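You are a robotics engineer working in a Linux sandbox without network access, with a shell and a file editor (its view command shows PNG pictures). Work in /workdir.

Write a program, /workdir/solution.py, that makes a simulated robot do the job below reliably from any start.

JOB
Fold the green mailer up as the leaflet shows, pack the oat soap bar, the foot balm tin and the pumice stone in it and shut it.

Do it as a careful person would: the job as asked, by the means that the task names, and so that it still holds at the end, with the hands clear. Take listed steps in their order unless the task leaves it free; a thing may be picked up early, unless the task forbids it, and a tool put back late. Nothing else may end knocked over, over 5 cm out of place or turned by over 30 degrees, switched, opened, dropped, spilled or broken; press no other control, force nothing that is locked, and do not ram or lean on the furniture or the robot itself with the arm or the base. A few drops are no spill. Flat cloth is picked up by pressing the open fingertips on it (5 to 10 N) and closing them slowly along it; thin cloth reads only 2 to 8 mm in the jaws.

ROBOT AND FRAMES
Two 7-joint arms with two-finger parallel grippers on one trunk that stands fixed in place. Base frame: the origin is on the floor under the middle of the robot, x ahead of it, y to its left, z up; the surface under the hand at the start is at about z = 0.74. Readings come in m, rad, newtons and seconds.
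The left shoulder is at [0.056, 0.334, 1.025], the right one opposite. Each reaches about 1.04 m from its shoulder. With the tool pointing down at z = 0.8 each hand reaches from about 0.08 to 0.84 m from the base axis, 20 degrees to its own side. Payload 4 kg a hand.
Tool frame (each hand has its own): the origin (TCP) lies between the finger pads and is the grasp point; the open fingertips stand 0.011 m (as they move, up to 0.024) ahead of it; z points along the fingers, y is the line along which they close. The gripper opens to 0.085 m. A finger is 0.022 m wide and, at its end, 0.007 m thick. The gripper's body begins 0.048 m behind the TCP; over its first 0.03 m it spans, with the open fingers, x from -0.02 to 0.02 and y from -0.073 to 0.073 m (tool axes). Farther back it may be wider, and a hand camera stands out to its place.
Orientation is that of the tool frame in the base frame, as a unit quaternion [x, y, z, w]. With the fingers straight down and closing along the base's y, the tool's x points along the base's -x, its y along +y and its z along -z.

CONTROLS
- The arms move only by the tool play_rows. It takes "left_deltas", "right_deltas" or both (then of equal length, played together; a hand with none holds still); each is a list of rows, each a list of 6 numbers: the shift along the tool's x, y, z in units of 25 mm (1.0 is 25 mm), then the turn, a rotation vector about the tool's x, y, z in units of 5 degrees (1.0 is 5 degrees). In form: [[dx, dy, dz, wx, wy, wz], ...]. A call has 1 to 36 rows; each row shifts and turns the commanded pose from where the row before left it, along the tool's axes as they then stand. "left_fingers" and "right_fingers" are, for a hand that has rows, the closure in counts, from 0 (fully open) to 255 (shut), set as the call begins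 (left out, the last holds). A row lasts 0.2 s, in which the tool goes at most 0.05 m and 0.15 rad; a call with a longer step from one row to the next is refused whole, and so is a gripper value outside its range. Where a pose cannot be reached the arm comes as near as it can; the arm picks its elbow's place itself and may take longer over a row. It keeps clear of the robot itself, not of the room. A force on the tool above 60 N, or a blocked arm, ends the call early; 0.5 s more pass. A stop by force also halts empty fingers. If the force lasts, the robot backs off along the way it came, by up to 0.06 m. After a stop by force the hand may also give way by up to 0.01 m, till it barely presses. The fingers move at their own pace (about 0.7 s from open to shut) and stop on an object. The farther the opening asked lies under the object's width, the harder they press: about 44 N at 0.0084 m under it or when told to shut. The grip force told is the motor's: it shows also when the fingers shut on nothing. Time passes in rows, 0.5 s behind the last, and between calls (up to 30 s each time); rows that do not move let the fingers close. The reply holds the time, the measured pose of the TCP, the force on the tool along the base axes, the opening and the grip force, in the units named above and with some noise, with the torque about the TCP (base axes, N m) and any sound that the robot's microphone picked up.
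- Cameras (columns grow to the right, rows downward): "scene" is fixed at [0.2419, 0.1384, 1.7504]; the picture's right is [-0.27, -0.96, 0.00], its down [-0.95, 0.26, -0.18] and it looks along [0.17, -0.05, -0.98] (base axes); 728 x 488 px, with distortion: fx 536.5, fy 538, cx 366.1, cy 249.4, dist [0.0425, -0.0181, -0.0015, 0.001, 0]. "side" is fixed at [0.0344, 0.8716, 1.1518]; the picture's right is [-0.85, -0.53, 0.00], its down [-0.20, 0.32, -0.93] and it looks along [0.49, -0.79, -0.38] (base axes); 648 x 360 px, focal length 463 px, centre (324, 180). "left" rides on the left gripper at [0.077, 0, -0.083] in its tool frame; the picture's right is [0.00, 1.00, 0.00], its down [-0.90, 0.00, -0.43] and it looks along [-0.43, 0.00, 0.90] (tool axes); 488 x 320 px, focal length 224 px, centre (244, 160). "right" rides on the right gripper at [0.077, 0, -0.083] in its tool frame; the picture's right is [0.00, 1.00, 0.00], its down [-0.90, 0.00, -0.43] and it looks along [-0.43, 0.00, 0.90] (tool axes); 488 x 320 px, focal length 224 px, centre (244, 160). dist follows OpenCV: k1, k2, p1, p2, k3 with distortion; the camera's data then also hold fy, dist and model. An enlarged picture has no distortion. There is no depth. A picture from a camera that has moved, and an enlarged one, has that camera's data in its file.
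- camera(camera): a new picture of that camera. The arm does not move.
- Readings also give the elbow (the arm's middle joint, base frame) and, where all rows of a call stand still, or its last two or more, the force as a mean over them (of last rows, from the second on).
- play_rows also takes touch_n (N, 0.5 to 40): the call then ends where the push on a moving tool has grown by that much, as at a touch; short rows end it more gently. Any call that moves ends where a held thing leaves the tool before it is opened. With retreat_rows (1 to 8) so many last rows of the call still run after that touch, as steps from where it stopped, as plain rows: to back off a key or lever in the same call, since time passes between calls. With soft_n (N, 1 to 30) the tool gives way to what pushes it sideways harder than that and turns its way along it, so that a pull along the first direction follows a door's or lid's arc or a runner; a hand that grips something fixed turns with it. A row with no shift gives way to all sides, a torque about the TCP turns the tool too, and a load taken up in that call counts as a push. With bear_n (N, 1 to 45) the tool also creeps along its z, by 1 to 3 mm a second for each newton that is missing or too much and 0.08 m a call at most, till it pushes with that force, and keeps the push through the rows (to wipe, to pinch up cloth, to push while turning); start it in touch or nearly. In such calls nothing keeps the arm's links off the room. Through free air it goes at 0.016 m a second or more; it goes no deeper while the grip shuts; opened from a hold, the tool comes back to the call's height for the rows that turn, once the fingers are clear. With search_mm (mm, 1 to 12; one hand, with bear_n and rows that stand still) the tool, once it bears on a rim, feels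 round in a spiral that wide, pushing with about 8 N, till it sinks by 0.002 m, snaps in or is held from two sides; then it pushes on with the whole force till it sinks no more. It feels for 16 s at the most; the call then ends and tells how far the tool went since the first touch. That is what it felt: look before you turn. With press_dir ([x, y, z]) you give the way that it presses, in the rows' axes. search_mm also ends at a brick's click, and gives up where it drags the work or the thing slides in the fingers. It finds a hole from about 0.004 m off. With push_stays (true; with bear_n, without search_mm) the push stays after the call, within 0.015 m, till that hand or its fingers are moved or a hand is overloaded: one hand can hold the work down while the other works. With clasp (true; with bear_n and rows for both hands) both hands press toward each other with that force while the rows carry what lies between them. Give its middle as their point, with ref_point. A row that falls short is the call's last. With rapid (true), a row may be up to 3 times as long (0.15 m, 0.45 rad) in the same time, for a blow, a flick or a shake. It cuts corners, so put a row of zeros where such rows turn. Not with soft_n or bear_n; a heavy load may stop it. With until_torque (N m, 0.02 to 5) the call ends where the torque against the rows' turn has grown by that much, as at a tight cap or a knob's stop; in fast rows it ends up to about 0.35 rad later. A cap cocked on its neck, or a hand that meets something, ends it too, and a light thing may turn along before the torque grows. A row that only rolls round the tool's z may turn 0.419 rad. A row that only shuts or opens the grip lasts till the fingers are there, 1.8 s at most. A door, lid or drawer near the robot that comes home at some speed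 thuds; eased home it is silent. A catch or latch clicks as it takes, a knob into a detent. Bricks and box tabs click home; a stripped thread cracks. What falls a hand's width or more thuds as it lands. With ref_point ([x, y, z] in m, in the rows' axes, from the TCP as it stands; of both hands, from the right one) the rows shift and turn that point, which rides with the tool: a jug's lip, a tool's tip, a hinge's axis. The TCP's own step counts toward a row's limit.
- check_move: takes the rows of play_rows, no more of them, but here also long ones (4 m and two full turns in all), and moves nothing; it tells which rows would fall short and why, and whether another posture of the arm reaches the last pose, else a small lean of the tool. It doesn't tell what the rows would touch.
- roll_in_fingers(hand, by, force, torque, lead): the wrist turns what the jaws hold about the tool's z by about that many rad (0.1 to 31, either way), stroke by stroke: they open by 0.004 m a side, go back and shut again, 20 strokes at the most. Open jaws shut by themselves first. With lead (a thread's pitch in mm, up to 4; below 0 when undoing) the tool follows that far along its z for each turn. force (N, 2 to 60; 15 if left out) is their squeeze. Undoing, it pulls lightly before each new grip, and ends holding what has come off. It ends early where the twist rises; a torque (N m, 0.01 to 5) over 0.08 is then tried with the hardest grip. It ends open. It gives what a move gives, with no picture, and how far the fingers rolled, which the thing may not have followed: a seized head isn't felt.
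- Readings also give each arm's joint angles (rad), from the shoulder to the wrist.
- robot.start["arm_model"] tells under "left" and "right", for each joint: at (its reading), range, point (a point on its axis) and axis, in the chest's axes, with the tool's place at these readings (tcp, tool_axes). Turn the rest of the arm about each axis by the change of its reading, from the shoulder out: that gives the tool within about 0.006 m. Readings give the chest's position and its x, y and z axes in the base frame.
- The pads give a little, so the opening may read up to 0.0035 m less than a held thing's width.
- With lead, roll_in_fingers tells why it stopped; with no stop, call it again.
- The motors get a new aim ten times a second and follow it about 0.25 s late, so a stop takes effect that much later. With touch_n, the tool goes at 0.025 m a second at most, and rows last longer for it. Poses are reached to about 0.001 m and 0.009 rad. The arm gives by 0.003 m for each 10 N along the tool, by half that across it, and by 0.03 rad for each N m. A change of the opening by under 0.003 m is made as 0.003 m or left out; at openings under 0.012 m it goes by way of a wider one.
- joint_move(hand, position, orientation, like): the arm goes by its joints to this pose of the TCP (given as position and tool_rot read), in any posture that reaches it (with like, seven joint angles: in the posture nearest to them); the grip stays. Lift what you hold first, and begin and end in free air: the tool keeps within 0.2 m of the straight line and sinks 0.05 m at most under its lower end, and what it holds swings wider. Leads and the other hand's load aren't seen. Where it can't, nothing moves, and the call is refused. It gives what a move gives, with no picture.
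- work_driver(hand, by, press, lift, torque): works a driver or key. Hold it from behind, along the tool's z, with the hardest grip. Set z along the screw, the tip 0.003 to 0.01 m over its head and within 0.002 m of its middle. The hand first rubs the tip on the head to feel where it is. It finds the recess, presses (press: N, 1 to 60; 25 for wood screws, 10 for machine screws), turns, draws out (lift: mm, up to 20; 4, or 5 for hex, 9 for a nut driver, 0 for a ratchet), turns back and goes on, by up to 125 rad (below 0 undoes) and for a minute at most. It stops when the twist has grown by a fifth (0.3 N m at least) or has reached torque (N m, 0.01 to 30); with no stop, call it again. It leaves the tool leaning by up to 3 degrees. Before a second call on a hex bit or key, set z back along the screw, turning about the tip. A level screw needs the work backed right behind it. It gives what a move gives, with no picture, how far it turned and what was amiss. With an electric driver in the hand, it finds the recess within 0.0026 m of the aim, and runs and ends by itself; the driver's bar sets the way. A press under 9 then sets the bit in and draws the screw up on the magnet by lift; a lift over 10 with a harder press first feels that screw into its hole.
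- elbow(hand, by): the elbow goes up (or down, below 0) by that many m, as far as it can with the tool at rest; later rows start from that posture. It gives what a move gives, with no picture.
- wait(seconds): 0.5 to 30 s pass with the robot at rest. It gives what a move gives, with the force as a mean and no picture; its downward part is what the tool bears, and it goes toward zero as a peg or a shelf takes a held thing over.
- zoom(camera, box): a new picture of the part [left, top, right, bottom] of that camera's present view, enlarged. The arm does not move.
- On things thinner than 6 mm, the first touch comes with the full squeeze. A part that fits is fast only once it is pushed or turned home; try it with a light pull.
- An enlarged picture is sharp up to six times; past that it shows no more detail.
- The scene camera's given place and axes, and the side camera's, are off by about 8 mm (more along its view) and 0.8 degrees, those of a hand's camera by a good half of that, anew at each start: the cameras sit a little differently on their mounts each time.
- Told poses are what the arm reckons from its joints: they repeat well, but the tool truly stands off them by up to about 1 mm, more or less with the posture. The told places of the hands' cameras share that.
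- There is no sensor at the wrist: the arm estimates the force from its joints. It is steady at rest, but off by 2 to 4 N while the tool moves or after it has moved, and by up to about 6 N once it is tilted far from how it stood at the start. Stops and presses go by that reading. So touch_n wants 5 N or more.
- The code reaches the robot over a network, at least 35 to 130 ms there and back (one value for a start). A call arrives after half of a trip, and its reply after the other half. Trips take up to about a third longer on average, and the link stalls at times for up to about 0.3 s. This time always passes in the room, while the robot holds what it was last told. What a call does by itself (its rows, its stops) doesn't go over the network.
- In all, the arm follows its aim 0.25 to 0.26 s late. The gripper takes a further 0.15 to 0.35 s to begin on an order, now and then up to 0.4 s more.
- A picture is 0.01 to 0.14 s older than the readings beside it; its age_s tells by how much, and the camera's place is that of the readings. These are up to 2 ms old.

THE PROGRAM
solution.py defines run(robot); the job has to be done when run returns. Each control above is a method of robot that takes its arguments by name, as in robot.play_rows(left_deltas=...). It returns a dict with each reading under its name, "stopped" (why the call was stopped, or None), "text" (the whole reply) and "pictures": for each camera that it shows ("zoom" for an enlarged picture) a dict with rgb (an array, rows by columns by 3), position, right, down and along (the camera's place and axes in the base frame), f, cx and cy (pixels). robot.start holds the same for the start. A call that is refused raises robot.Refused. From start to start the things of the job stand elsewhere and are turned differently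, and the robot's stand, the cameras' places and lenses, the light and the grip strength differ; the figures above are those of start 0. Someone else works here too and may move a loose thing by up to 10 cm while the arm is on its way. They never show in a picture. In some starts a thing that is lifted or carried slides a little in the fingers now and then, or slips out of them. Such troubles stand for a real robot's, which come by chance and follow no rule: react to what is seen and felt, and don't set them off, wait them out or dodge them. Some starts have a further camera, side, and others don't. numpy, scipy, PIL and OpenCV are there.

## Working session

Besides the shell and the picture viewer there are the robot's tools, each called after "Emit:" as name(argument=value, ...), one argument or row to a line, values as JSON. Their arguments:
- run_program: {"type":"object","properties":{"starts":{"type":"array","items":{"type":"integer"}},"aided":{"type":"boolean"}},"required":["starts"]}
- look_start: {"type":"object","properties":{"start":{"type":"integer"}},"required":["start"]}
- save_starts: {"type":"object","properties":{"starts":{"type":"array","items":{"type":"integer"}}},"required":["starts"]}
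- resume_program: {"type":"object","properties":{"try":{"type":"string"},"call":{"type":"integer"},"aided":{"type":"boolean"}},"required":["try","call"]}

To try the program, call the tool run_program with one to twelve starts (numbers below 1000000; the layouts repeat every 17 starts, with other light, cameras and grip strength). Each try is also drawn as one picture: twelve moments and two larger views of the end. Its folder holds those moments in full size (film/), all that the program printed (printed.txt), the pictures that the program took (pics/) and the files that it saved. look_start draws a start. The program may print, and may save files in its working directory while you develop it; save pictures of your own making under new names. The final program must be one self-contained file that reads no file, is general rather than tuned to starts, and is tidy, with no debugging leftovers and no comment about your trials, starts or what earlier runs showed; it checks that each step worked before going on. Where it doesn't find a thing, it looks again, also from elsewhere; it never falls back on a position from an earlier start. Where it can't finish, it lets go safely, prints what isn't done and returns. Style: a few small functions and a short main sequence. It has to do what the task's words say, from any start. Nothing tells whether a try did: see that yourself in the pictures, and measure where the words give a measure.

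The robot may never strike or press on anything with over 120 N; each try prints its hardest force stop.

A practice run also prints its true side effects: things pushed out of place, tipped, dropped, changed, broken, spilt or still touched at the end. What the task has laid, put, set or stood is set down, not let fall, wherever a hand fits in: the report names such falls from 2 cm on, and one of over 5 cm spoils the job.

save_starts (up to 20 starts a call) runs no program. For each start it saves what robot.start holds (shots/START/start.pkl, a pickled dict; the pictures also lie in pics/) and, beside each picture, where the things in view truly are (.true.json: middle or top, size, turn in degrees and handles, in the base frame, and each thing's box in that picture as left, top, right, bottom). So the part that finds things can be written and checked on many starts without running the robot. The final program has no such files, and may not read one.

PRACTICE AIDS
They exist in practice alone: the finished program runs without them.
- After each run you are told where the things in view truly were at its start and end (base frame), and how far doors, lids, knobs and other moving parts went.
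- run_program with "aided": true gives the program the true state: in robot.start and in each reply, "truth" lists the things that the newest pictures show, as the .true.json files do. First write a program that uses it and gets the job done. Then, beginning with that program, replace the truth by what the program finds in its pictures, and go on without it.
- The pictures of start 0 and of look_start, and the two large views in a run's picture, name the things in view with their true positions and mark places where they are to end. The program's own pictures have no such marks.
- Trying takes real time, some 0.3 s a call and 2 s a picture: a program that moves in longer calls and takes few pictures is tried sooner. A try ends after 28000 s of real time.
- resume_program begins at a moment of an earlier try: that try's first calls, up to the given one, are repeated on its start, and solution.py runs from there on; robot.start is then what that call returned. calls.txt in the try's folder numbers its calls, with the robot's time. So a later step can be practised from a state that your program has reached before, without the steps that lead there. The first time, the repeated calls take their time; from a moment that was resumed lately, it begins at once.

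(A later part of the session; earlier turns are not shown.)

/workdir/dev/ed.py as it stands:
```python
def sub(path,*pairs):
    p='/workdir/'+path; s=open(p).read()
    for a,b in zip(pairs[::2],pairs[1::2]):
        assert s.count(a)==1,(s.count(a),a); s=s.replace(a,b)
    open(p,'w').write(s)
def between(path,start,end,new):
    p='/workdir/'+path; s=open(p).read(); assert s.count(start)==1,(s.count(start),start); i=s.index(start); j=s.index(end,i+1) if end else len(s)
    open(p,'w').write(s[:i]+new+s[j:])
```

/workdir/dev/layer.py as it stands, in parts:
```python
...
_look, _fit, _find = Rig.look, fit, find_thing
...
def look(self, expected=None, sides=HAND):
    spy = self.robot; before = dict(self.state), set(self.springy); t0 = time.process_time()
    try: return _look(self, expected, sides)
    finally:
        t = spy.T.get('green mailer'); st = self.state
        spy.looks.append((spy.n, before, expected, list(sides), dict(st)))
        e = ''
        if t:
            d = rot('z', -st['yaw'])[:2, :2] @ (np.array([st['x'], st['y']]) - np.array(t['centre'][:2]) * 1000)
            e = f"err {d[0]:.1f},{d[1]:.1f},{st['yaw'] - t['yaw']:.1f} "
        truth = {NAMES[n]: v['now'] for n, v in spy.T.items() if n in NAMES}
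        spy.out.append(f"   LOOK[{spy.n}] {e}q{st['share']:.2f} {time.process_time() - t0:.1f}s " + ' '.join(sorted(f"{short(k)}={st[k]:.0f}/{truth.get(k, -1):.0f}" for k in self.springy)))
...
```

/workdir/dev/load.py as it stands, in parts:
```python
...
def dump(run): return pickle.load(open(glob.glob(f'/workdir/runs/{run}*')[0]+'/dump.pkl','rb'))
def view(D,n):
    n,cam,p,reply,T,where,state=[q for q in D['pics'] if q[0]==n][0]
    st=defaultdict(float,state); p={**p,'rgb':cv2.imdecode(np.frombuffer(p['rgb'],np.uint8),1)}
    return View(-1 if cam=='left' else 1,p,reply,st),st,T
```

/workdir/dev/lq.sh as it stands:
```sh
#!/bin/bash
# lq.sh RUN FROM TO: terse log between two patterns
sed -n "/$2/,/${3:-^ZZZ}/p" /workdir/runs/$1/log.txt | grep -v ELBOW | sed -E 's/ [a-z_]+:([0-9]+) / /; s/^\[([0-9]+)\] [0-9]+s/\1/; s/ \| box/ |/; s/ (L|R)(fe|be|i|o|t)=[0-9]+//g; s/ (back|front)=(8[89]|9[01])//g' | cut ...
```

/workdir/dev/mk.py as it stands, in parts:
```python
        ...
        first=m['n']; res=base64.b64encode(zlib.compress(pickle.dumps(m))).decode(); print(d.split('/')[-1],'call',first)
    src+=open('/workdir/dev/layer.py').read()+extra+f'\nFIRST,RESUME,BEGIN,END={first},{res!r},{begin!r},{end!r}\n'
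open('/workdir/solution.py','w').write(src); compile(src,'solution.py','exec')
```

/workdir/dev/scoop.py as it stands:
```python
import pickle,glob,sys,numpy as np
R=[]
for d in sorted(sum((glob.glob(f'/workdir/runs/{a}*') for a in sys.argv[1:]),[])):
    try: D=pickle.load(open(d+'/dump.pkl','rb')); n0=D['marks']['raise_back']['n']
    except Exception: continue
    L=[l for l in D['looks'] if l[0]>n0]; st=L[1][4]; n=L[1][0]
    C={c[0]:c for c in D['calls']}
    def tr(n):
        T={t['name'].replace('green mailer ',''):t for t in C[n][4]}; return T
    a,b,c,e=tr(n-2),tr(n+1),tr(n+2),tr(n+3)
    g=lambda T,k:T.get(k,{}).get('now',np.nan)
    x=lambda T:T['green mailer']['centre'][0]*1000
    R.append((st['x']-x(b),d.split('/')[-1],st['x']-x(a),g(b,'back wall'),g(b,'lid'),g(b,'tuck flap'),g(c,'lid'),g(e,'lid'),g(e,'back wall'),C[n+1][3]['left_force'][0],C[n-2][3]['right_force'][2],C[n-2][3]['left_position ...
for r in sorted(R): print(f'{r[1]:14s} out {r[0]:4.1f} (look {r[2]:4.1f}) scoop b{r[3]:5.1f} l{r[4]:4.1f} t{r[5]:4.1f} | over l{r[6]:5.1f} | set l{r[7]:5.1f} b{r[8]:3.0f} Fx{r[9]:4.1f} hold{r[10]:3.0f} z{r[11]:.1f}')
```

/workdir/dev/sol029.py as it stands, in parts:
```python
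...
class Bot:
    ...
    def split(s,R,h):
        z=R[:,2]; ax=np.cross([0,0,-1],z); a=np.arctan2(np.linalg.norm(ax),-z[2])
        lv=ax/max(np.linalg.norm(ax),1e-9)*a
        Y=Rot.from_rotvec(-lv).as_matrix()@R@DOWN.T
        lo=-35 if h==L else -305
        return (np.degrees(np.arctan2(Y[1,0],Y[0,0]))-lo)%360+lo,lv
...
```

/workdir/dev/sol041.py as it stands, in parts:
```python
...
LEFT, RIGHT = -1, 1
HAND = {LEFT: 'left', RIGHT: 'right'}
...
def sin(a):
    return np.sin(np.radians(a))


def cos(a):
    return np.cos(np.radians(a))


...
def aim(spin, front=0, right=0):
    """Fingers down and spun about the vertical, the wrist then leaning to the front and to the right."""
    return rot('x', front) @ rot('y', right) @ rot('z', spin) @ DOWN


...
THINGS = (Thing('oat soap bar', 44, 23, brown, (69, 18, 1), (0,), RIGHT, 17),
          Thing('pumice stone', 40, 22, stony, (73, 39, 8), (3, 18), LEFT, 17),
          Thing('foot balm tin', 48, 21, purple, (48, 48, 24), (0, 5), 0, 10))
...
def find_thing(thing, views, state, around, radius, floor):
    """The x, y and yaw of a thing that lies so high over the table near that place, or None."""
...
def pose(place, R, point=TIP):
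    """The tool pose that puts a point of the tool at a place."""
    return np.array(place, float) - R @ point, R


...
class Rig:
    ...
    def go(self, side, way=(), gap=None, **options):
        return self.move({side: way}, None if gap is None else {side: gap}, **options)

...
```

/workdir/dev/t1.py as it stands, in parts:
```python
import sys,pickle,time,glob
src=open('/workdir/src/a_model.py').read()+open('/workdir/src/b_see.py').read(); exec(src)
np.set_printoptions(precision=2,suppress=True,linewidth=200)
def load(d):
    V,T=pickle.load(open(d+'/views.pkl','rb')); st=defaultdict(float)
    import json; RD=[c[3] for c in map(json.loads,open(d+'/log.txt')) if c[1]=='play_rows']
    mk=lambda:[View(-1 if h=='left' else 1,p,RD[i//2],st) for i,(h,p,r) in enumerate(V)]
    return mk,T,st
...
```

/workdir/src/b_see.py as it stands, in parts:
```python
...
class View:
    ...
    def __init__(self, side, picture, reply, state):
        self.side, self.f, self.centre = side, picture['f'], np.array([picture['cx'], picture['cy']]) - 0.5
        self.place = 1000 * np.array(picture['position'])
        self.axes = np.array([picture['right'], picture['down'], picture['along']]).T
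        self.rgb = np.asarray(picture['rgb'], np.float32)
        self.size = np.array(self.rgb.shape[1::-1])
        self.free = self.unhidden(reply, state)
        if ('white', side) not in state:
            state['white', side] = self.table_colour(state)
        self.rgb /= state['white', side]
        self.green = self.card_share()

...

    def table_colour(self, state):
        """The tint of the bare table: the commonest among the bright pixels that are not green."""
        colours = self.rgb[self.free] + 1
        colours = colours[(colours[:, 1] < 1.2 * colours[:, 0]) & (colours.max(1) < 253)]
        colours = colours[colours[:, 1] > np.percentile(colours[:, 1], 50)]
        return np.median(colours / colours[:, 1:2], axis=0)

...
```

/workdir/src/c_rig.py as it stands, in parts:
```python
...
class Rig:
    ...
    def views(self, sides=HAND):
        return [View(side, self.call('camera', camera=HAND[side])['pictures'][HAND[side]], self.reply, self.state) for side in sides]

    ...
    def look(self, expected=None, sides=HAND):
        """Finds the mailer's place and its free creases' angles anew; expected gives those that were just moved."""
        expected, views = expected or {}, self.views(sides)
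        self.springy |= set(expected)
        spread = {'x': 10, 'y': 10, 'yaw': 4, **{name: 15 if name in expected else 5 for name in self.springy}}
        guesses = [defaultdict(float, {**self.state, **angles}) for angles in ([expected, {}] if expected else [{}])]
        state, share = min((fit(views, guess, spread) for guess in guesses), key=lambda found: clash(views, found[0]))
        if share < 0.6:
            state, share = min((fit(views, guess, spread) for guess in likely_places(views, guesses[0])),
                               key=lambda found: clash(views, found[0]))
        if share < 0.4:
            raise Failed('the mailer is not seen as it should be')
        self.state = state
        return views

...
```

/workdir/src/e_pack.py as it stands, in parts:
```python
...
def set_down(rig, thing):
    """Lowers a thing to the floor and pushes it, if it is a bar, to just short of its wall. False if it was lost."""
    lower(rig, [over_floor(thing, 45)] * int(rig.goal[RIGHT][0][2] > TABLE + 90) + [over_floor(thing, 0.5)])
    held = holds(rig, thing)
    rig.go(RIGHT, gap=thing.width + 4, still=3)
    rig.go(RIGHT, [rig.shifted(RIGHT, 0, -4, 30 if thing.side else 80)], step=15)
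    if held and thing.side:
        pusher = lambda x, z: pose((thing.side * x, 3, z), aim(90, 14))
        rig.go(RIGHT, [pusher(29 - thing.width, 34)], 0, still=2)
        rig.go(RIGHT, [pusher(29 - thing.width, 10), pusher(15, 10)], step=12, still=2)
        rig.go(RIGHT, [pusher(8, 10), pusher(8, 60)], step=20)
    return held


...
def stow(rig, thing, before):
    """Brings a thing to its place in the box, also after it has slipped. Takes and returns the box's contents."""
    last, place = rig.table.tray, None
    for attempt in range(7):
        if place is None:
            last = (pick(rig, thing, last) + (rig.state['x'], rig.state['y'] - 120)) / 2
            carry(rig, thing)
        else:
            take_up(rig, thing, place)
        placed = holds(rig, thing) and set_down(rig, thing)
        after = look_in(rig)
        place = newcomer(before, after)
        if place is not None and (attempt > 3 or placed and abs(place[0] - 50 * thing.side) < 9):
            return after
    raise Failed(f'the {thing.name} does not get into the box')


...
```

```bash
cd /workdir && cat > dev/things.py <<'E'
import sys,pickle,glob,numpy as np
def rz(a): a=np.radians(a); return np.array([[np.cos(a),-np.sin(a)],[np.sin(a),np.cos(a)]])
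D=pickle.load(open(glob.glob(f'/workdir/runs/{sys.argv[1]}*')[0]+'/dump.pkl','rb')); a,b=int(sys.argv[2]),int(sys.argv[3]); last=''
for n,name,k,r,T in D['calls']:
    if a<=n<=b and T:
        T={t['name']:t for t in T}; B=T.get('green mailer'); o=''
        if not B: continue
        for nm in 'oat soap bar','pumice stone','foot balm tin':
            t=T.get(nm)
            if t:
                c=rz(-B['yaw'])@(1000*(np.array(t['centre'][:2])-B['centre'][:2]))
                if abs(c[0])<100: o+=f" {nm[:4]} {c[0]:.1f},{c[1]:.1f} y{(t['yaw']-B['yaw'])%180:.0f} t{t['tilt']} abs{np.round(1000*np.array(t['centre'][:2]),1)}"
        o=f"box {np.round(1000*np.array(B['centre'][:2]),1)} {B['yaw']}"+o
        if o!=last: print(n,o)
        last=o
E
python3 dev/things.py 049_start115 201 300
```

```text
201 box [466. 214.] -90.0 oat  25.0,1.0 y90 t0 abs[467. 189.]
202 box [466. 214.] -90.0 oat  25.0,6.0 y90 t0 abs[472. 189.]
203 box [466. 214.] -90.0 oat  25.0,7.0 y90 t0 abs[473. 189.]
205 box [466. 214.] -89.0 oat  25.1,6.6 y89 t0 abs[473. 189.]
206 box [466. 214.] -90.0 oat  53.0,8.0 y90 t0 abs[474. 161.]
209 box [466. 214.] -90.0 oat  53.0,7.0 y90 t0 abs[473. 161.]
211 box [467. 213.] -89.0 oat  53.2,9.1 y90 t0 abs[477. 160.]
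213 box [466. 213.] -89.0 oat  53.2,9.1 y90 t0 abs[476. 160.]
215 box [466. 214.] -89.0 oat  54.2,9.1 y90 t0 abs[476. 160.]
220 box [466. 214.] -89.0 oat  54.2,9.1 y90 t0 abs[476. 160.] pumi -21.0,-1.6 y89 t0 abs[464. 235.]
221 box [466. 214.] -89.0 oat  54.2,9.1 y90 t0 abs[476. 160.] pumi -20.9,3.4 y89 t0 abs[469. 235.]
225 box [466. 214.] -89.0 oat  54.2,9.1 y90 t0 abs[476. 160.] pumi -45.0,2.8 y90 t0 abs[468. 259.]
226 box [466. 214.] -89.0 oat  55.2,9.0 y90 t0 abs[476. 159.] pumi -45.0,2.8 y90 t0 abs[468. 259.]
230 box [467. 213.] -89.0 oat  55.2,11.0 y91 t0 abs[479. 158.] pumi -44.0,2.8 y92 t0 abs[469. 257.]
234 box [467. 213.] -89.0 oat  55.2,10.0 y91 t0 abs[478. 158.] pumi -44.0,1.8 y92 t0 abs[468. 257.]
239 box [467. 213.] -89.0 oat  55.2,10.0 y91 t0 abs[478. 158.] pumi -44.0,1.8 y92 t0 abs[468. 257.] foot 0.8,-14.0 y14 t0 abs[453. 212.]
240 box [468. 213.] -89.0 oat  55.2,10.0 y91 t0 abs[479. 158.] pumi -44.0,1.8 y92 t0 abs[469. 257.] foot 0.7,-15.0 y14 t0 abs[453. 212.]
241 box [466. 213.] -89.0 oat  55.2,10.0 y91 t0 abs[477. 158.] pumi -44.0,1.8 y92 t0 abs[467. 257.] foot 0.7,-15.0 y13 t0 abs[451. 212.]
242 box [466. 213.] -89.0 oat  55.2,10.0 y91 t0 abs[477. 158.] pumi -44.0,1.8 y91 t0 abs[467. 257.] foot 0.7,-15.0 y13 t0 abs[451. 212.]
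247 box [464. 216.] -92.0 oat  55.7,9.0 y92 t0 abs[471. 160.] pumi -43.0,0.5 y93 t0 abs[466. 259.] foot 1.6,-17.0 y14 t0 abs[447. 215.]
248 box [466. 214.] -90.0 oat  56.0,9.0 y92 t0 abs[475. 158.] pumi -43.0,1.0 y92 t0 abs[467. 257.] foot 1.0,-17.0 y14 t0 abs[449. 213.]
258 box [466. 214.] -90.0 oat  56.0,9.0 y92 t0 abs[475. 158.] pumi -43.0,1.0 y93 t0 abs[467. 257.] foot 1.0,-17.0 y14 t0 abs[449. 213.]
259 box [466. 214.] -89.0 oat  56.2,9.0 y91 t0 abs[476. 158.] pumi -43.0,1.8 y92 t0 abs[467. 257.] foot 0.7,-16.0 y13 t0 abs[450. 213.]
261 box [466. 213.] -89.0 oat  55.2,9.0 y91 t0 abs[476. 158.] pumi -44.0,1.8 y92 t0 abs[467. 257.] foot 0.7,-16.0 y13 t0 abs[450. 212.]
262 box [468. 215.] -89.0 oat  55.2,9.0 y91 t0 abs[478. 160.] pumi -44.0,0.8 y92 t0 abs[468. 259.] foot 0.7,-17.0 y14 t0 abs[451. 214.]
263 box [469. 214.] -89.0 oat  55.2,9.0 y91 t0 abs[479. 159.] pumi -44.0,0.8 y92 t0 abs[469. 258.] foot 0.7,-17.0 y14 t0 abs[452. 213.]
264 box [468. 214.] -89.0 oat  55.1,8.0 y91 t0 abs[477. 159.] pumi -44.0,0.8 y92 t0 abs[468. 258.] foot 0.7,-17.0 y13 t0 abs[451. 213.]
265 box [468. 214.] -89.0 oat  56.2,9.0 y91 t0 abs[478. 158.] pumi -43.0,0.8 y92 t0 abs[468. 257.] foot 0.7,-17.0 y13 t0 abs[451. 213.]
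266 box [468. 213.] -89.0 oat  55.2,9.0 y91 t0 abs[478. 158.] pumi -44.0,0.8 y92 t0 abs[468. 257.] foot 0.7,-17.0 y13 t0 abs[451. 212.]
272 box [468. 213.] -89.0 oat  55.2,9.0 y91 t0 abs[478. 158.] pumi -44.0,1.8 y92 t0 abs[469. 257.] foot -0.3,-17.0 y13 t0 abs[451. 213.]
273 box [468. 214.] -89.0 oat  55.2,9.0 y91 t0 abs[478. 159.] pumi -43.0,1.8 y92 t0 abs[469. 257.] foot 0.7,-17.0 y13 t0 abs[451. 213.]
275 box [469. 213.] -90.0 oat  55.0,9.0 y91 t0 abs[478. 158.] pumi -43.0,0.0 y92 t0 abs[469. 256.] foot 1.0,-17.0 y14 t0 abs[452. 212.]
276 box [470. 214.] -91.0 oat  55.9,9.0 y91 t0 abs[478. 158.] pumi -43.0,1.2 y92 t0 abs[472. 257.] foot 1.3,-17.0 y14 t0 abs[453. 213.]
277 box [470. 213.] -91.0 oat  54.9,9.0 y91 t0 abs[478. 158.] pumi -44.0,1.2 y92 t0 abs[472. 257.] foot 0.3,-17.0 y14 t0 abs[453. 213.]
278 box [469. 213.] -90.0 oat  55.0,9.0 y91 t0 abs[478. 158.] pumi -44.0,2.0 y92 t0 abs[471. 257.] foot 1.0,-16.0 y13 t0 abs[453. 212.]
279 box [469. 213.] -90.0 oat  55.0,9.0 y91 t0 abs[478. 158.] pumi -44.0,2.0 y92 t0 abs[471. 257.] foot -0.0,-16.0 y13 t0 abs[453. 213.]
280 box [469. 213.] -91.0 oat  54.8,10.0 y92 t0 abs[478. 158.] pumi -44.0,1.2 y92 t0 abs[471. 257.] foot 0.3,-16.0 y14 t0 abs[453. 213.]
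289 box [470. 215.] -90.0 oat  56.0,9.0 y91 t0 abs[479. 159.] pumi -43.0,1.0 y92 t0 abs[471. 258.] foot 1.0,-17.0 y13 t0 abs[453. 214.]
290 box [472. 216.] -90.0 oat  55.0,9.0 y91 t0 abs[481. 161.] pumi -44.0,0.0 y92 t0 abs[472. 260.] foot 1.0,-18.0 y14 t0 abs[454. 215.]
291 box [470. 218.] -88.0 oat  55.3,8.1 y91 t0 abs[480. 163.] pumi -44.0,0.5 y92 t0 abs[469. 262.] foot 0.4,-18.0 y13 t0 abs[452. 217.]
292 box [469. 218.] -88.0 oat  55.3,8.1 y91 t0 abs[479. 163.] pumi -44.0,1.5 y92 t0 abs[469. 262.] foot 0.4,-17.0 y13 t0 abs[452. 217.]
293 box [469. 218.] -88.0 oat  55.3,8.1 y91 t0 abs[479. 163.] pumi -44.0,1.5 y92 t0 abs[469. 262.] foot 0.4,-18.0 y13 t0 abs[451. 217.]
294 box [469. 218.] -88.0 oat  55.3,8.1 y91 t0 abs[479. 163.] pumi -44.0,1.5 y92 t0 abs[469. 262.] foot 0.4,-17.0 y13 t0 abs[452. 217.]
295 box [469. 218.] -88.0 oat  55.3,8.1 y91 t0 abs[479. 163.] pumi -44.0,1.5 y92 t0 abs[469. 262.] foot 0.4,-18.0 y13 t0 abs[451. 217.]
296 box [469. 218.] -88.0 oat  55.3,8.1 y91 t0 abs[479. 163.] pumi -44.0,0.5 y92 t0 abs[468. 262.] foot 0.4,-18.0 y13 t0 abs[451. 217.]
300 box [470. 218.] -88.0 oat  55.3,8.1 y91 t0 abs[480. 163.] pumi -43.0,1.5 y92 t0 abs[470. 261.] foot 1.4,-18.1 y13 t0 abs[452. 216.]
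```

```bash
cd /workdir && W=140 dev/lq.sh 049_start111 '== pack' 'NEW' | head -24; python3 - <<'E'
import pickle,cv2,numpy as np
D=pickle.load(open('/workdir/runs/049_start111/dump.pkl','rb'))
ims=[]
for p in D['pics']:
    if 198<=p[0]<=210:
        im=cv2.imdecode(np.frombuffer(p[2]['rgb'],np.uint8),1)[...,::-1].copy(); cv2.putText(im,str(p[0]),(4,14),0,.5,(0,0,255),1); ims.append(im)
while len(ims)%3: ims.append(ims[0]*0)
cv2.imwrite('/tmp/m.png',np.vstack([np.hstack(ims[i:i+3]) for i in range(0,len(ims),3)]))
E
```

```text
== pack
194 |r [84,-4,98] F[0,0,0] g0/30 | 474,212,-89 tuck=1
195 |r [-28,11,124] F[0,0,-1] g0/30 | 474,211,-89 tuck=1
197 |r [354,-12,179] F[-1,0,-1] g85/0 | 474,212,-89 tuck=1
   FIND[199] oat soap bar None true [518. -55. 755.] 138.0 tilt0
200 |r [336,11,229] F[0,-1,-2] g85/0 | 474,212,-89 tuck=1
   FIND[201] oat soap bar None true [518. -55. 755.] 138.0 tilt0
202 |r [340,-33,189] F[-1,-1,0] g85/0 | 474,212,-89 tuck=1
   FIND[204] oat soap bar None true [518. -55. 755.] 138.0 tilt0
205 |r [189,-5,249] F[0,0,-2] g85/0 | 474,212,-89 tuck=1
   FIND[206] oat soap bar [517.9 -54.6 138. ] true [518. -55. 755.] 138.0 tilt0
207 |r [292,66,115] F[-1,-1,0] g85/0 | 474,212,-89 tuck=1
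   FIND[208] oat soap bar [516.9 -53.6 139. ] true [518. -55. 755.] 138.0 tilt0
209 |r [265,37,54] F[0,-2,0] g62/0 | 474,212,-89 tuck=1
210 |r [265,37,14] F[0,-1,2] g62/0 | 474,212,-89 tuck=1
211 |r [266,38,11] F[0,-1,2] g43/22 | 474,212,-89 tuck=1
212 |r [266,38,45] F[-2,0,-2] g43/22 | 474,212,-89 tuck=1
213 |r [156,-7,90] F[-1,-1,-2] g43/22 | 474,212,-89 tuck=1
214 |r [23,-1,89] F[-1,-1,-1] g43/23 | 474,212,-89 tuck=1
215 |r [23,4,12] F[0,-2,3] g43/23 | 474,212,-89 tuck=1
216 |r [23,4,11] F[-1,-1,0] g48/0 | 474,211,-89 tuck=1
217 |r [24,0,41] F[-1,-1,-1] g48/0 | 474,211,-89 tuck=1
218 |r [-13,4,34] F[-1,-2,0] g0/29 | 474,211,-89
219 |r [17,4,11] F[-2,-1,0] g0/29 | 474,211,-89
```

View /tmp/m.png

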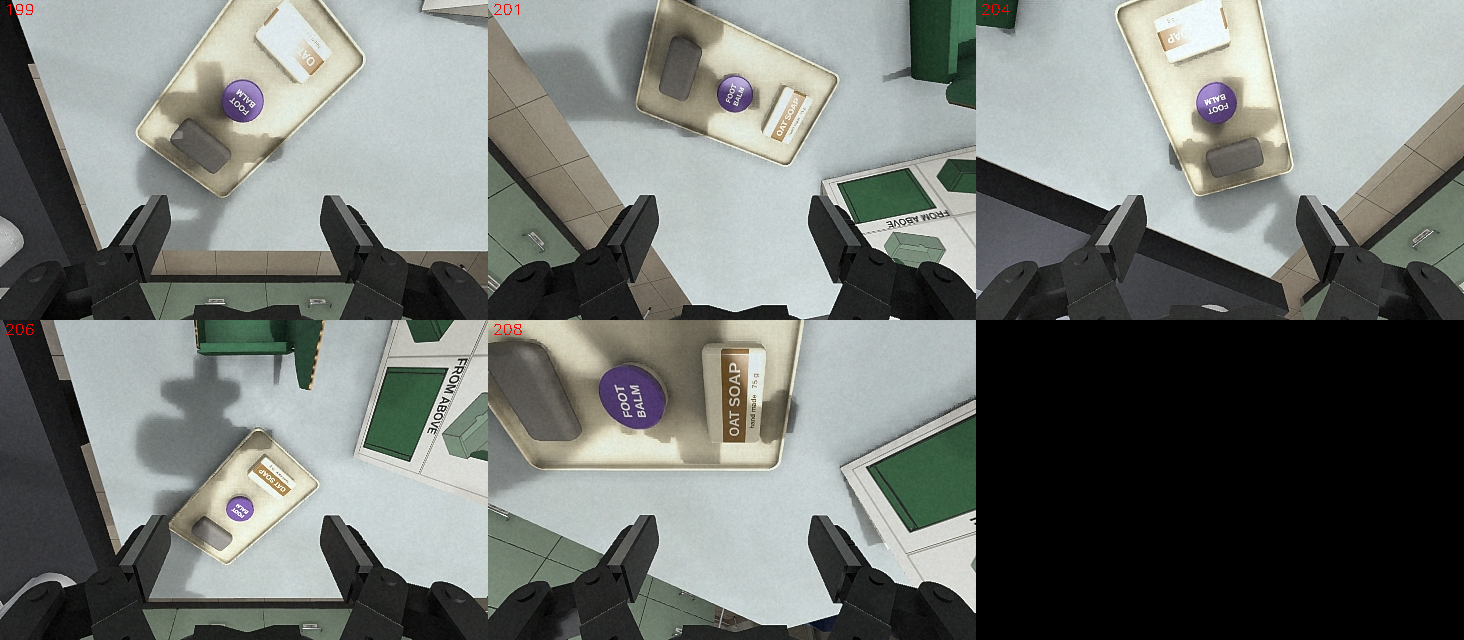

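```bash
cd /workdir && cat dev/load.py | head -30; cat > dev/scores.py <<'E'
import sys,glob
exec(open('/workdir/dev/load.py').read())
_bm=best_match; S=[]
def best_match(*a,**k):
    r=_bm(*a,**k); S.append(r[0]); return r
for d in sorted(sum((glob.glob(f'/workdir/runs/{a}*') for a in sys.argv[1:]),[])):
    try: D=pickle.load(open(d+'/dump.pkl','rb'))
    except Exception: continue
    L=open(d+'/log.txt').read(); o=''
    for m in re.finditer(r'FIND\[(\d+)\] (\w+)',L):
        v,st,T=view(D,int(m[1])); th=[t for t in THINGS if t.name.startswith(m[2])][0]
        if th.name not in T: continue
        c=1000*np.array(T[th.name]['centre'])
        f=find_thing(th,[v],st,c[:2]+(20,-20),200,4); o+=f' {m[2][0]}{S[-1]:.2f}'+('' if f is None or np.linalg.norm(f[:2]-c[:2])<5 else '!')
    print(d.split('/')[-1],o)
E
python3 dev/scores.py 049 048 042 040
```

```text
import pickle,glob,cv2,numpy as np
exec(''.join(open(f).read() for f in sorted(glob.glob('/workdir/src/*.py'))))
np.set_printoptions(precision=1,suppress=True,linewidth=200)
def dump(run): return pickle.load(open(glob.glob(f'/workdir/runs/{run}*')[0]+'/dump.pkl','rb'))
def view(D,n):
    n,cam,p,reply,T,where,state=[q for q in D['pics'] if q[0]==n][0]
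    st=defaultdict(float,state); p={**p,'rgb':cv2.imdecode(np.frombuffer(p['rgb'],np.uint8),1)}
    return View(-1 if cam=='left' else 1,p,reply,st),st,T
040_start0  o0.90 o0.88 p0.82 p0.79 f0.95 f0.96 f0.93 f0.94
040_start14 
040_start2  o0.77 o0.80 p0.89 p0.81 p0.40 p0.49 p0.50 p0.46 p0.54 p0.52 f0.94 f0.95
040_start3  o0.91 o0.73 p0.69 p0.72 f0.95 f0.95 f0.93 f0.95 f0.91 f0.94
040_start7  o0.88 o0.85 o0.14 o0.19 o0.33 o0.59 o0.89 o0.85 p0.84 p0.85 p0.91 p0.86 p0.86 p0.86 p0.82 p0.83
040_start8  o0.90 o0.90 o0.10 o0.17 o0.21 o0.29 o0.08 o0.17
042_start103  o0.88 o0.80 p0.79 p0.87 f0.95 f0.95
042_start105 
048_start105  o0.87 o0.68 p0.73 p0.74 f0.94 f0.95
049_start111  o0.17 o0.45 o0.15 o0.88 o0.83 p0.78 p0.89 f0.95 f0.95
049_start112  o0.86 o0.83 p0.97 p0.84 f0.95 f0.95
049_start113  o0.81 o0.78 p0.77 p0.76 f0.94 f0.94
049_start114  o0.86 o0.72 p0.81 p0.92 f0.94 f0.95
049_start115  o0.88 o0.87 p0.77 p0.86 f0.94 f0.95
049_start116  o0.86 o0.89 p0.93 p0.85 f0.94 f0.95
049_start117  o0.85 o0.91 p0.89 p0.77 f0.94 f0.95
049_start118  o0.87 o0.85 p0.92 p0.83 f0.94 f0.96
```

```bash
cd /workdir && python3 - <<'E'
import sys; sys.path.insert(0,'dev')
from ed import *
sub('src/e_pack.py', "pusher(15, 10)", "pusher(14.5 - thing.side / 2, 10)",
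"""        if place is None:
            last = (pick""", """        if place is None:
            rig.go(RIGHT, [pose((180, -20, 150), aim(90, 0, 18))])
            last = (pick""")
E
sed -n '/^def stow/,/^def pack/p' src/e_pack.py; python3 dev/mk.py resume 049_start115 pack; python3 dev/scoop.py 049 | cut -c1-200 | head -30
```

```text
def stow(rig, thing, before):
    """Brings a thing to its place in the box, also after it has slipped. Takes and returns the box's contents."""
    last, place = rig.table.tray, None
    for attempt in range(7):
        if place is None:
            rig.go(RIGHT, [pose((180, -20, 150), aim(90, 0, 18))])
            last = (pick(rig, thing, last) + (rig.state['x'], rig.state['y'] - 120)) / 2
            carry(rig, thing)
        else:
            take_up(rig, thing, place)
        placed = holds(rig, thing) and set_down(rig, thing)
        after = look_in(rig)
        place = newcomer(before, after)
        if place is not None and (attempt > 3 or placed and abs(place[0] - 50 * thing.side) < 9):
            return after
    raise Failed(f'the {thing.name} does not get into the box')


def pack(rig):
049_start115 call 187
049_start112   out  0.9 (look -1.1) scoop b  9.0 l 8.4 t 2.3 | over l  5.1 | set l  3.5 b 55 Fx 2.1 hold 13 z763.1
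049_start114   out  1.4 (look -1.6) scoop b  9.0 l 8.2 t 2.1 | over l  2.7 | set l  1.0 b 55 Fx 2.9 hold 14 z762.7
049_start116   out  1.5 (look -1.5) scoop b  8.9 l 8.5 t 2.3 | over l  3.9 | set l  2.3 b 55 Fx 3.1 hold 16 z763.0
049_start118   out  1.6 (look -1.4) scoop b  8.9 l 8.2 t 2.2 | over l  2.7 | set l  1.0 b 55 Fx 0.0 hold 14 z762.7
049_start115   out  2.1 (look -1.9) scoop b  8.8 l 8.0 t 2.1 | over l  4.1 | set l  2.5 b 55 Fx 3.5 hold 13 z762.6
049_start113   out  2.1 (look  0.1) scoop b  8.8 l 8.3 t 2.2 | over l  5.3 | set l  3.7 b 55 Fx 3.6 hold 16 z762.9
049_start117   out  2.1 (look  0.1) scoop b  8.9 l 8.2 t 2.2 | over l  3.9 | set l  2.3 b 55 Fx 4.1 hold 11 z762.8
049_start111   out  2.6 (look -0.4) scoop b  8.9 l 7.6 t 1.9 | over l  2.7 | set l  1.0 b 55 Fx-0.3 hold 15 z762.8
```

Emit:
resume_program(
  try="049_start115",
  call=187,
  aided=true,
)

```text
start 115: the program ran to its end; ended at 484 s after 130 calls; force stops 0; side effects: none; picture: runs/050_start115/film.png
truly, at the start (base frame, m): green mailer middle [0.481, 0.254, 0.741], turned -138.0 degrees; oat soap bar middle [0.447, -0.108, 0.755], turned -75.0 degrees; green mailer inside top [0.483, 0.251, 0.743], turned -138.0 degrees; foot balm tin middle [0.522, -0.088, 0.754], turned -75.0 degrees; pumice stone middle [0.598, -0.068, 0.755], turned -75.0 degrees; gift tray middle [0.522, -0.088, 0.746], turned -75.0 degrees; green mailer right lid wing middle [0.518, 0.065, 0.741], turned to 0.0 degrees (shut 90.0, open 0.0); green mailer back wall middle [0.536, 0.192, 0.741], turned to -0.0 degrees (shut 90.0, open 0.0); green mailer front wall middle [0.425, 0.315, 0.741], turned to 0.0 degrees (shut 90.0, open 0.0); green mailer right back ear middle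 [0.454, 0.121, 0.741], turned to 0.0 degrees (shut 90.0, open 0.0); green mailer right outer wall middle [0.393, 0.175, 0.741], turned to -0.0 degrees (shut 90.0, open 0.0); green mailer left outer wall middle [0.568, 0.332, 0.741], turned to -0.0 degrees (shut 90.0, open 0.0); green mailer left back ear middle [0.616, 0.266, 0.741], turned to 0.0 degrees (shut 90.0, open 0.0); green mailer right front ear middle [0.345, 0.242, 0.741], turned to -0.0 degrees (shut 90.0, open 0.0); green mailer left front ear middle [0.507, 0.387, 0.741], turned to -0.0 degrees (shut 90.0, open 0.0); green mailer right wall top middle [0.369, 0.154, 0.741], turned to 0.0 degrees (shut 90.0, open 0.0)
truly, at the end (base frame, m): green mailer middle [0.47, 0.225, 0.741], turned -83.0 degrees; oat soap bar middle [0.481, 0.175, 0.754], turned 6.0 degrees; green mailer inside top [0.474, 0.225, 0.743], turned -83.0 degrees; foot balm tin middle [0.452, 0.222, 0.754], turned -70.0 degrees; pumice stone middle [0.466, 0.271, 0.754], turned 7.0 degrees; green mailer right wall top middle [0.48, 0.14, 0.799], turned to 91.9 degrees (shut 90.0, open 0.0); green mailer lid middle [0.471, 0.225, 0.8], turned to 88.8 degrees (shut 90.0, open 0.0); green mailer tuck flap middle [0.419, 0.218, 0.774], turned to 90.8 degrees (shut 90.0, open 0.0); green mailer front wall middle [0.416, 0.218, 0.77], turned to 89.3 degrees (shut 90.0, open 0.0); green mailer right lid wing middle [0.479, 0.148, 0.778], turned to 88.8 degrees (shut 90.0, open 0.0); green mailer right front ear middle [0.45, 0.136, 0.769], turned to 89.5 degrees (shut 90.0, open 0.0); green mailer right inner wall middle [0.48, 0.144, 0.771], turned to 87.4 degrees (shut 90.0, open 0.0); green mailer right outer wall middle [0.481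, 0.137, 0.771], turned to 89.5 degrees (shut 90.0, open 0.0); green mailer left wall top middle [0.46, 0.309, 0.8], turned to 90.3 degrees (shut 90.0, open 0.0); green mailer right back ear middle [0.51, 0.144, 0.769], turned to 89.5 degrees (shut 90.0, open 0.0); green mailer left outer wall middle [0.46, 0.312, 0.771], turned to 89.5 degrees (shut 90.0, open 0.0)
truly, parts that move: green mailer right lid wing turns from 90 (shut) to 0 (open) degrees: 0 at the start, 0 to 126.5 on the way, 88.8 at the end; green mailer back wall turns from 90 (shut) to 0 (open) degrees: -0 at the start, -0 to 91.3 on the way, 91.1 at the end; green mailer front wall turns from 90 (shut) to 0 (open) degrees: 0 at the start, 0 to 92.6 on the way, 89.3 at the end; green mailer right back ear turns from 90 (shut) to 0 (open) degrees: 0 at the start, 0 to 160.2 on the way, 89.5 at the end; green mailer right outer wall turns from 90 (shut) to 0 (open) degrees: -0 at the start, -0 to 90.5 on the way, 89.5 at the end; green mailer left outer wall turns from 90 (shut) to 0 (open) degrees: -0 at the start, -0 to 90.4 on the way, 89.5 at the end; green mailer left back ear turns from 90 (shut) to 0 (open) degrees: 0 at the start, 0 to 160.9 on the way, 89.5 at the end; green mailer right front ear turns from 90 (shut) to 0 (open) degrees: -0 at the start, -0 to 157.7 on the way, 89.5 at the end
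DONE
```

```bash
cd /workdir && python3 dev/things.py 050_start115 187 252 | cut -c1-140; W=200 dev/lq.sh 050_start115 '== pack' 'NEW' | head -8
```

```text
188 box [465. 214.] -90.0
191 box [466. 214.] -90.0
192 box [465. 214.] -90.0
193 box [466. 214.] -90.0
195 box [465. 214.] -90.0
197 box [466. 214.] -90.0
201 box [465. 214.] -90.0
202 box [466. 214.] -90.0 oat  24.0,2.0 y90 t0 abs[468. 190.]
203 box [466. 214.] -90.0 oat  24.0,7.0 y90 t0 abs[473. 190.]
206 box [466. 214.] -89.0 oat  24.1,6.6 y89 t0 abs[473. 190.]
207 box [466. 214.] -90.0 oat  51.0,8.0 y90 t0 abs[474. 163.]
222 box [466. 214.] -90.0 oat  51.0,8.0 y90 t0 abs[474. 163.] pumi -21.0,-2.0 y90 t0 abs[464. 235.]
223 box [466. 214.] -89.0 oat  51.1,7.1 y89 t0 abs[474. 163.] pumi -21.9,4.4 y89 t0 abs[470. 236.]
224 box [466. 214.] -90.0 oat  51.0,8.0 y90 t0 abs[474. 163.] pumi -22.0,3.0 y90 t0 abs[469. 236.]
226 box [466. 214.] -89.0 oat  51.1,7.1 y89 t0 abs[474. 163.] pumi -21.9,3.4 y89 t0 abs[469. 236.]
227 box [466. 214.] -89.0 oat  51.1,7.1 y89 t0 abs[474. 163.] pumi -45.9,3.8 y90 t0 abs[469. 260.]
228 box [466. 214.] -90.0 oat  51.0,8.0 y90 t0 abs[474. 163.] pumi -46.0,3.0 y91 t0 abs[469. 260.]
243 box [466. 214.] -89.0 oat  51.1,8.1 y89 t0 abs[475. 163.] pumi -45.9,3.8 y90 t0 abs[469. 260.] foot 2.8,-13.1 y14 t0 abs[453. 211.]
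244 box [467. 213.] -89.0 oat  51.1,7.1 y90 t0 abs[475. 162.] pumi -45.9,3.8 y90 t0 abs[470. 259.] foot 0.8,-14.0 y14 t0 abs[453. 212.]
245 box [466. 214.] -89.0 oat  51.1,7.1 y90 t0 abs[474. 163.] pumi -45.0,2.8 y90 t0 abs[468. 259.] foot 1.7,-15.0 y14 t0 abs[451. 212.]
246 box [466. 213.] -89.0 oat  50.1,6.1 y89 t0 abs[473. 163.] pumi -46.0,2.8 y90 t0 abs[468. 259.] foot 0.7,-16.0 y13 t0 abs[450. 212.]
247 box [466. 213.] -89.0 oat  50.1,6.1 y89 t0 abs[473. 163.] pumi -47.0,2.8 y90 t0 abs[468. 260.] foot 0.7,-16.0 y13 t0 abs[450. 212.]
248 box [466. 214.] -89.0 oat  51.1,6.1 y89 t0 abs[473. 163.] pumi -46.0,2.8 y90 t0 abs[468. 260.] foot 1.7,-16.0 y13 t0 abs[450. 212.]
251 box [463. 216.] -92.0 oat  49.8,5.7 y90 t0 abs[467. 166.] pumi -46.1,2.4 y91 t0 abs[467. 262.] foot 0.6,-17.0 y14 t0 abs[446. 216.]
252 box [466. 214.] -90.0 oat  51.0,5.0 y90 t0 abs[471. 163.] pumi -46.0,2.0 y91 t0 abs[468. 260.] foot 1.0,-17.0 y14 t0 abs[449. 213.]
== pack
188 |r [85,-5,97] F[0,1,-2] g0/18 | 465,214,-90 tuck=1
189 |r [-30,10,126] F[0,2,0] g0/17 | 465,214,-90 tuck=1
191 |r [179,-21,150] F[-1,1,0] g0/17 | 466,214,-90 tuck=1
192 |r [326,59,180] F[0,3,-2] g85/0 | 465,214,-90 tuck=1
   FIND[194] oat soap bar [ 446. -108.  105.] true [ 447. -108.  755.] -75.0 tilt0
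195 |r [356,-14,116] F[1,1,-2] g85/0 | 465,214,-90 tuck=1
   FIND[196] oat soap bar [ 445. -106.  105.] true [ 447. -108.  755.] -75.0 tilt0
```

View /workdir/runs/050_start115/film.png

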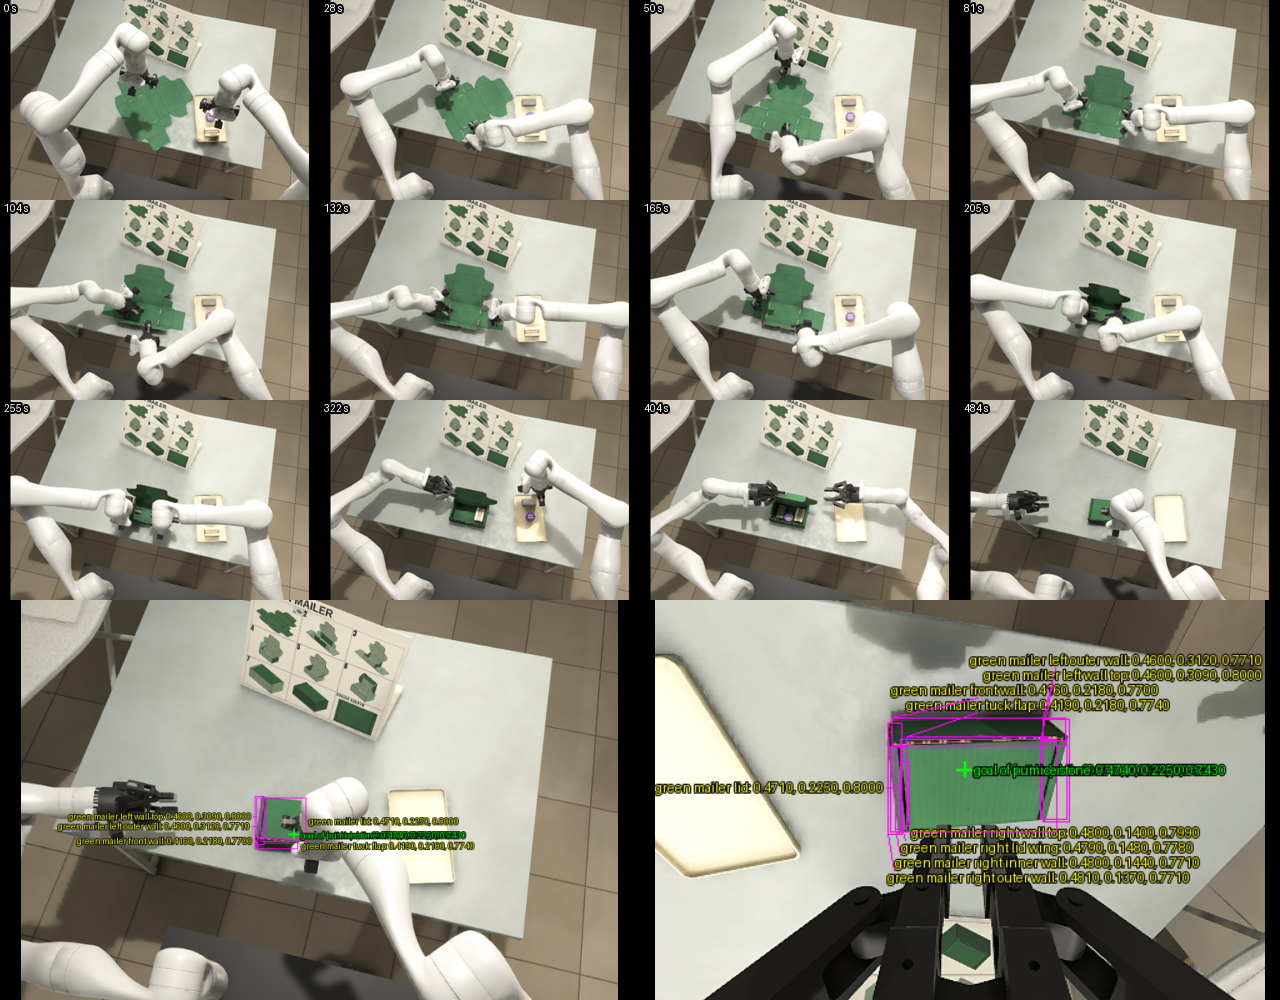

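```bash
cd /workdir && python3 dev/mk.py final && python3 - <<'E'
import ast,re,collections
src=open('/workdir/solution.py').read(); t=ast.parse(src)
names=collections.Counter(re.findall(r'[A-Za-z_]\w*',src))
print('once:',[n.name for n in ast.walk(t) if isinstance(n,(ast.FunctionDef,ast.ClassDef)) and names[n.name]<2])
for f in ast.walk(t):
    if isinstance(f,ast.FunctionDef):
        used={n.id for n in ast.walk(f) if isinstance(n,ast.Name) and isinstance(n.ctx,ast.Load)}
        st={n.id for n in ast.walk(f) if isinstance(n,ast.Name) and isinstance(n.ctx,ast.Store)}|{a.arg for a in f.args.args}
        u=st-used-{'_','self'}
        if u: print(f.name,u)
print(len(src.split('\n')),'lines; longest',max(map(len,src.split('\n'))), sum(len(l)>130 for l in src.split('\n')))
print('longest functions',sorted(((f.end_lineno-f.lineno+1,f.name) for f in ast.walk(t) if isinstance(f,ast.FunctionDef)),reverse=True)[:6])
E
grep -n "look(.*sides\|look(.*\[RIGHT\]\|look(.*\[LEFT\]" solution.py; grep -n -i "truth\|open(\|print(\|debug\|pickle" solution.py
```

```text
once: ['run']
table_colour {'state'}
1248 lines; longest 151 11
longest functions [(27, 'pick'), (25, 'fit'), (23, 'tuck_in'), (23, 'raise_front'), (22, 'roll_side'), (22, 'raise_back')]
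563:    def look(self, expected=None, sides=HAND):
630:def footprint(angles):
641:    room = np.minimum(table.room(np.vstack([footprint({}), [(-50, 303), (0, 303)]]), x, y, -90),
642:                      table.room(np.vstack([footprint({'back': 45}), [(255, -20), (255, 20)]]), later, y, -90))
649:    outline, steps = footprint(state), np.arange(-150, 151, 10)
1241:        print('The mailer is folded, packed and shut.')
1243:        print(f'Stopped: {problem}. Not done:', ', '.join(step.__name__.replace('_', ' ') for step in undone))
1247:        print(f'The hands are not clear: {problem}')
```

```bash
cd /workdir && python3 - <<'E'
import sys; sys.path.insert(0,'dev')
from ed import *
sub('src/b_see.py', "self.table_colour(state)", "self.table_colour()", "def table_colour(self, state):", "def table_colour(self):")
sub('src/c_rig.py', "def look(self, expected=None, sides=HAND):", "def look(self, expected=None):", "expected or {}, self.views(sides)", "expected or {}, self.views()")
sub('dev/layer.py', "try: return _look(self, expected, sides)", "try: return _look(self, expected)")
E
grep -n "= rig.look\|= self.look\|rig.look()\[" src/*.py; awk 'length>130 {print FILENAME": "FNR": "$0}' src/*.py
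```

```text
src/b_see.py: 180:         score = cv2.filter2D(np.float32(np.nan_to_num(votes)), -1, np.float32(stencil_of(yaw)), borderType=cv2.BORDER_CONSTANT) - handicap
src/c_rig.py: 28:             turns = [Rotation.from_rotvec(lean0 + t * (lean1 - lean0)).as_matrix() @ aim(spin0 + t * (spin1 - spin0)) for t in shares]
src/c_rig.py: 97:         paths = {side: fine_path(side, [self.goal[side]] + ([self.world(*p) for p in ways.get(side, [])] or [self.goal[side]]), step, turn)
src/c_rig.py: 113:             if not stopped and all(np.linalg.norm(path[-1][0] - self.goal[side][0]) < 2 + 3 * hitches for side, path in paths.items()):
src/c_rig.py: 130:         return [View(side, self.call('camera', camera=HAND[side])['pictures'][HAND[side]], self.reply, self.state) for side in sides]
src/d_fold.py: 18:             rig.move({LEFT: [above(rig, 440 + shift, left, 1045, spin)], RIGHT: [above(rig, 440 + shift, right, 1045, -spin)]}, {LEFT: 85, RIGHT: 85})
src/d_fold.py: 80:         rig.move({side: [pressing(side, -4)] + [pressing(side, -4, *start + way * i / count) for i in range(1, count + 1)] for side in HAND}, step=12)
src/d_fold.py: 169:         rig.go(RIGHT, [crease.under(a) for a in (30, 42, 55, 68, *range(80, 131, 10), *range(120, 49, -10))] + [crease.under(45, -25)], step=12)
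src/d_fold.py: 218:                 RIGHT: [rig.shifted(RIGHT, 15, -5, 75), pose((125, -45, 110), aim(20, 20, 20)), pose((120, -70, 110), aim(90, 30, 10))]},
src/d_fold.py: 241:         rig.go(side, [crease.under(a, 14) for a in (14, 24, 34, 44, 54, 64, 54, 44, 34, 24)] + [crease.under(20, -25), crease.under(30, -50)], step=20)
src/d_fold.py: 256:     rig.go(side, [pad(104, 20, 48, 0)] + [pad(93 * cos(a), 93 * sin(a), 48 - (a - 20) / 3.5, 0) for a in (20, 32, 44, 56, 66)], step=15)
```

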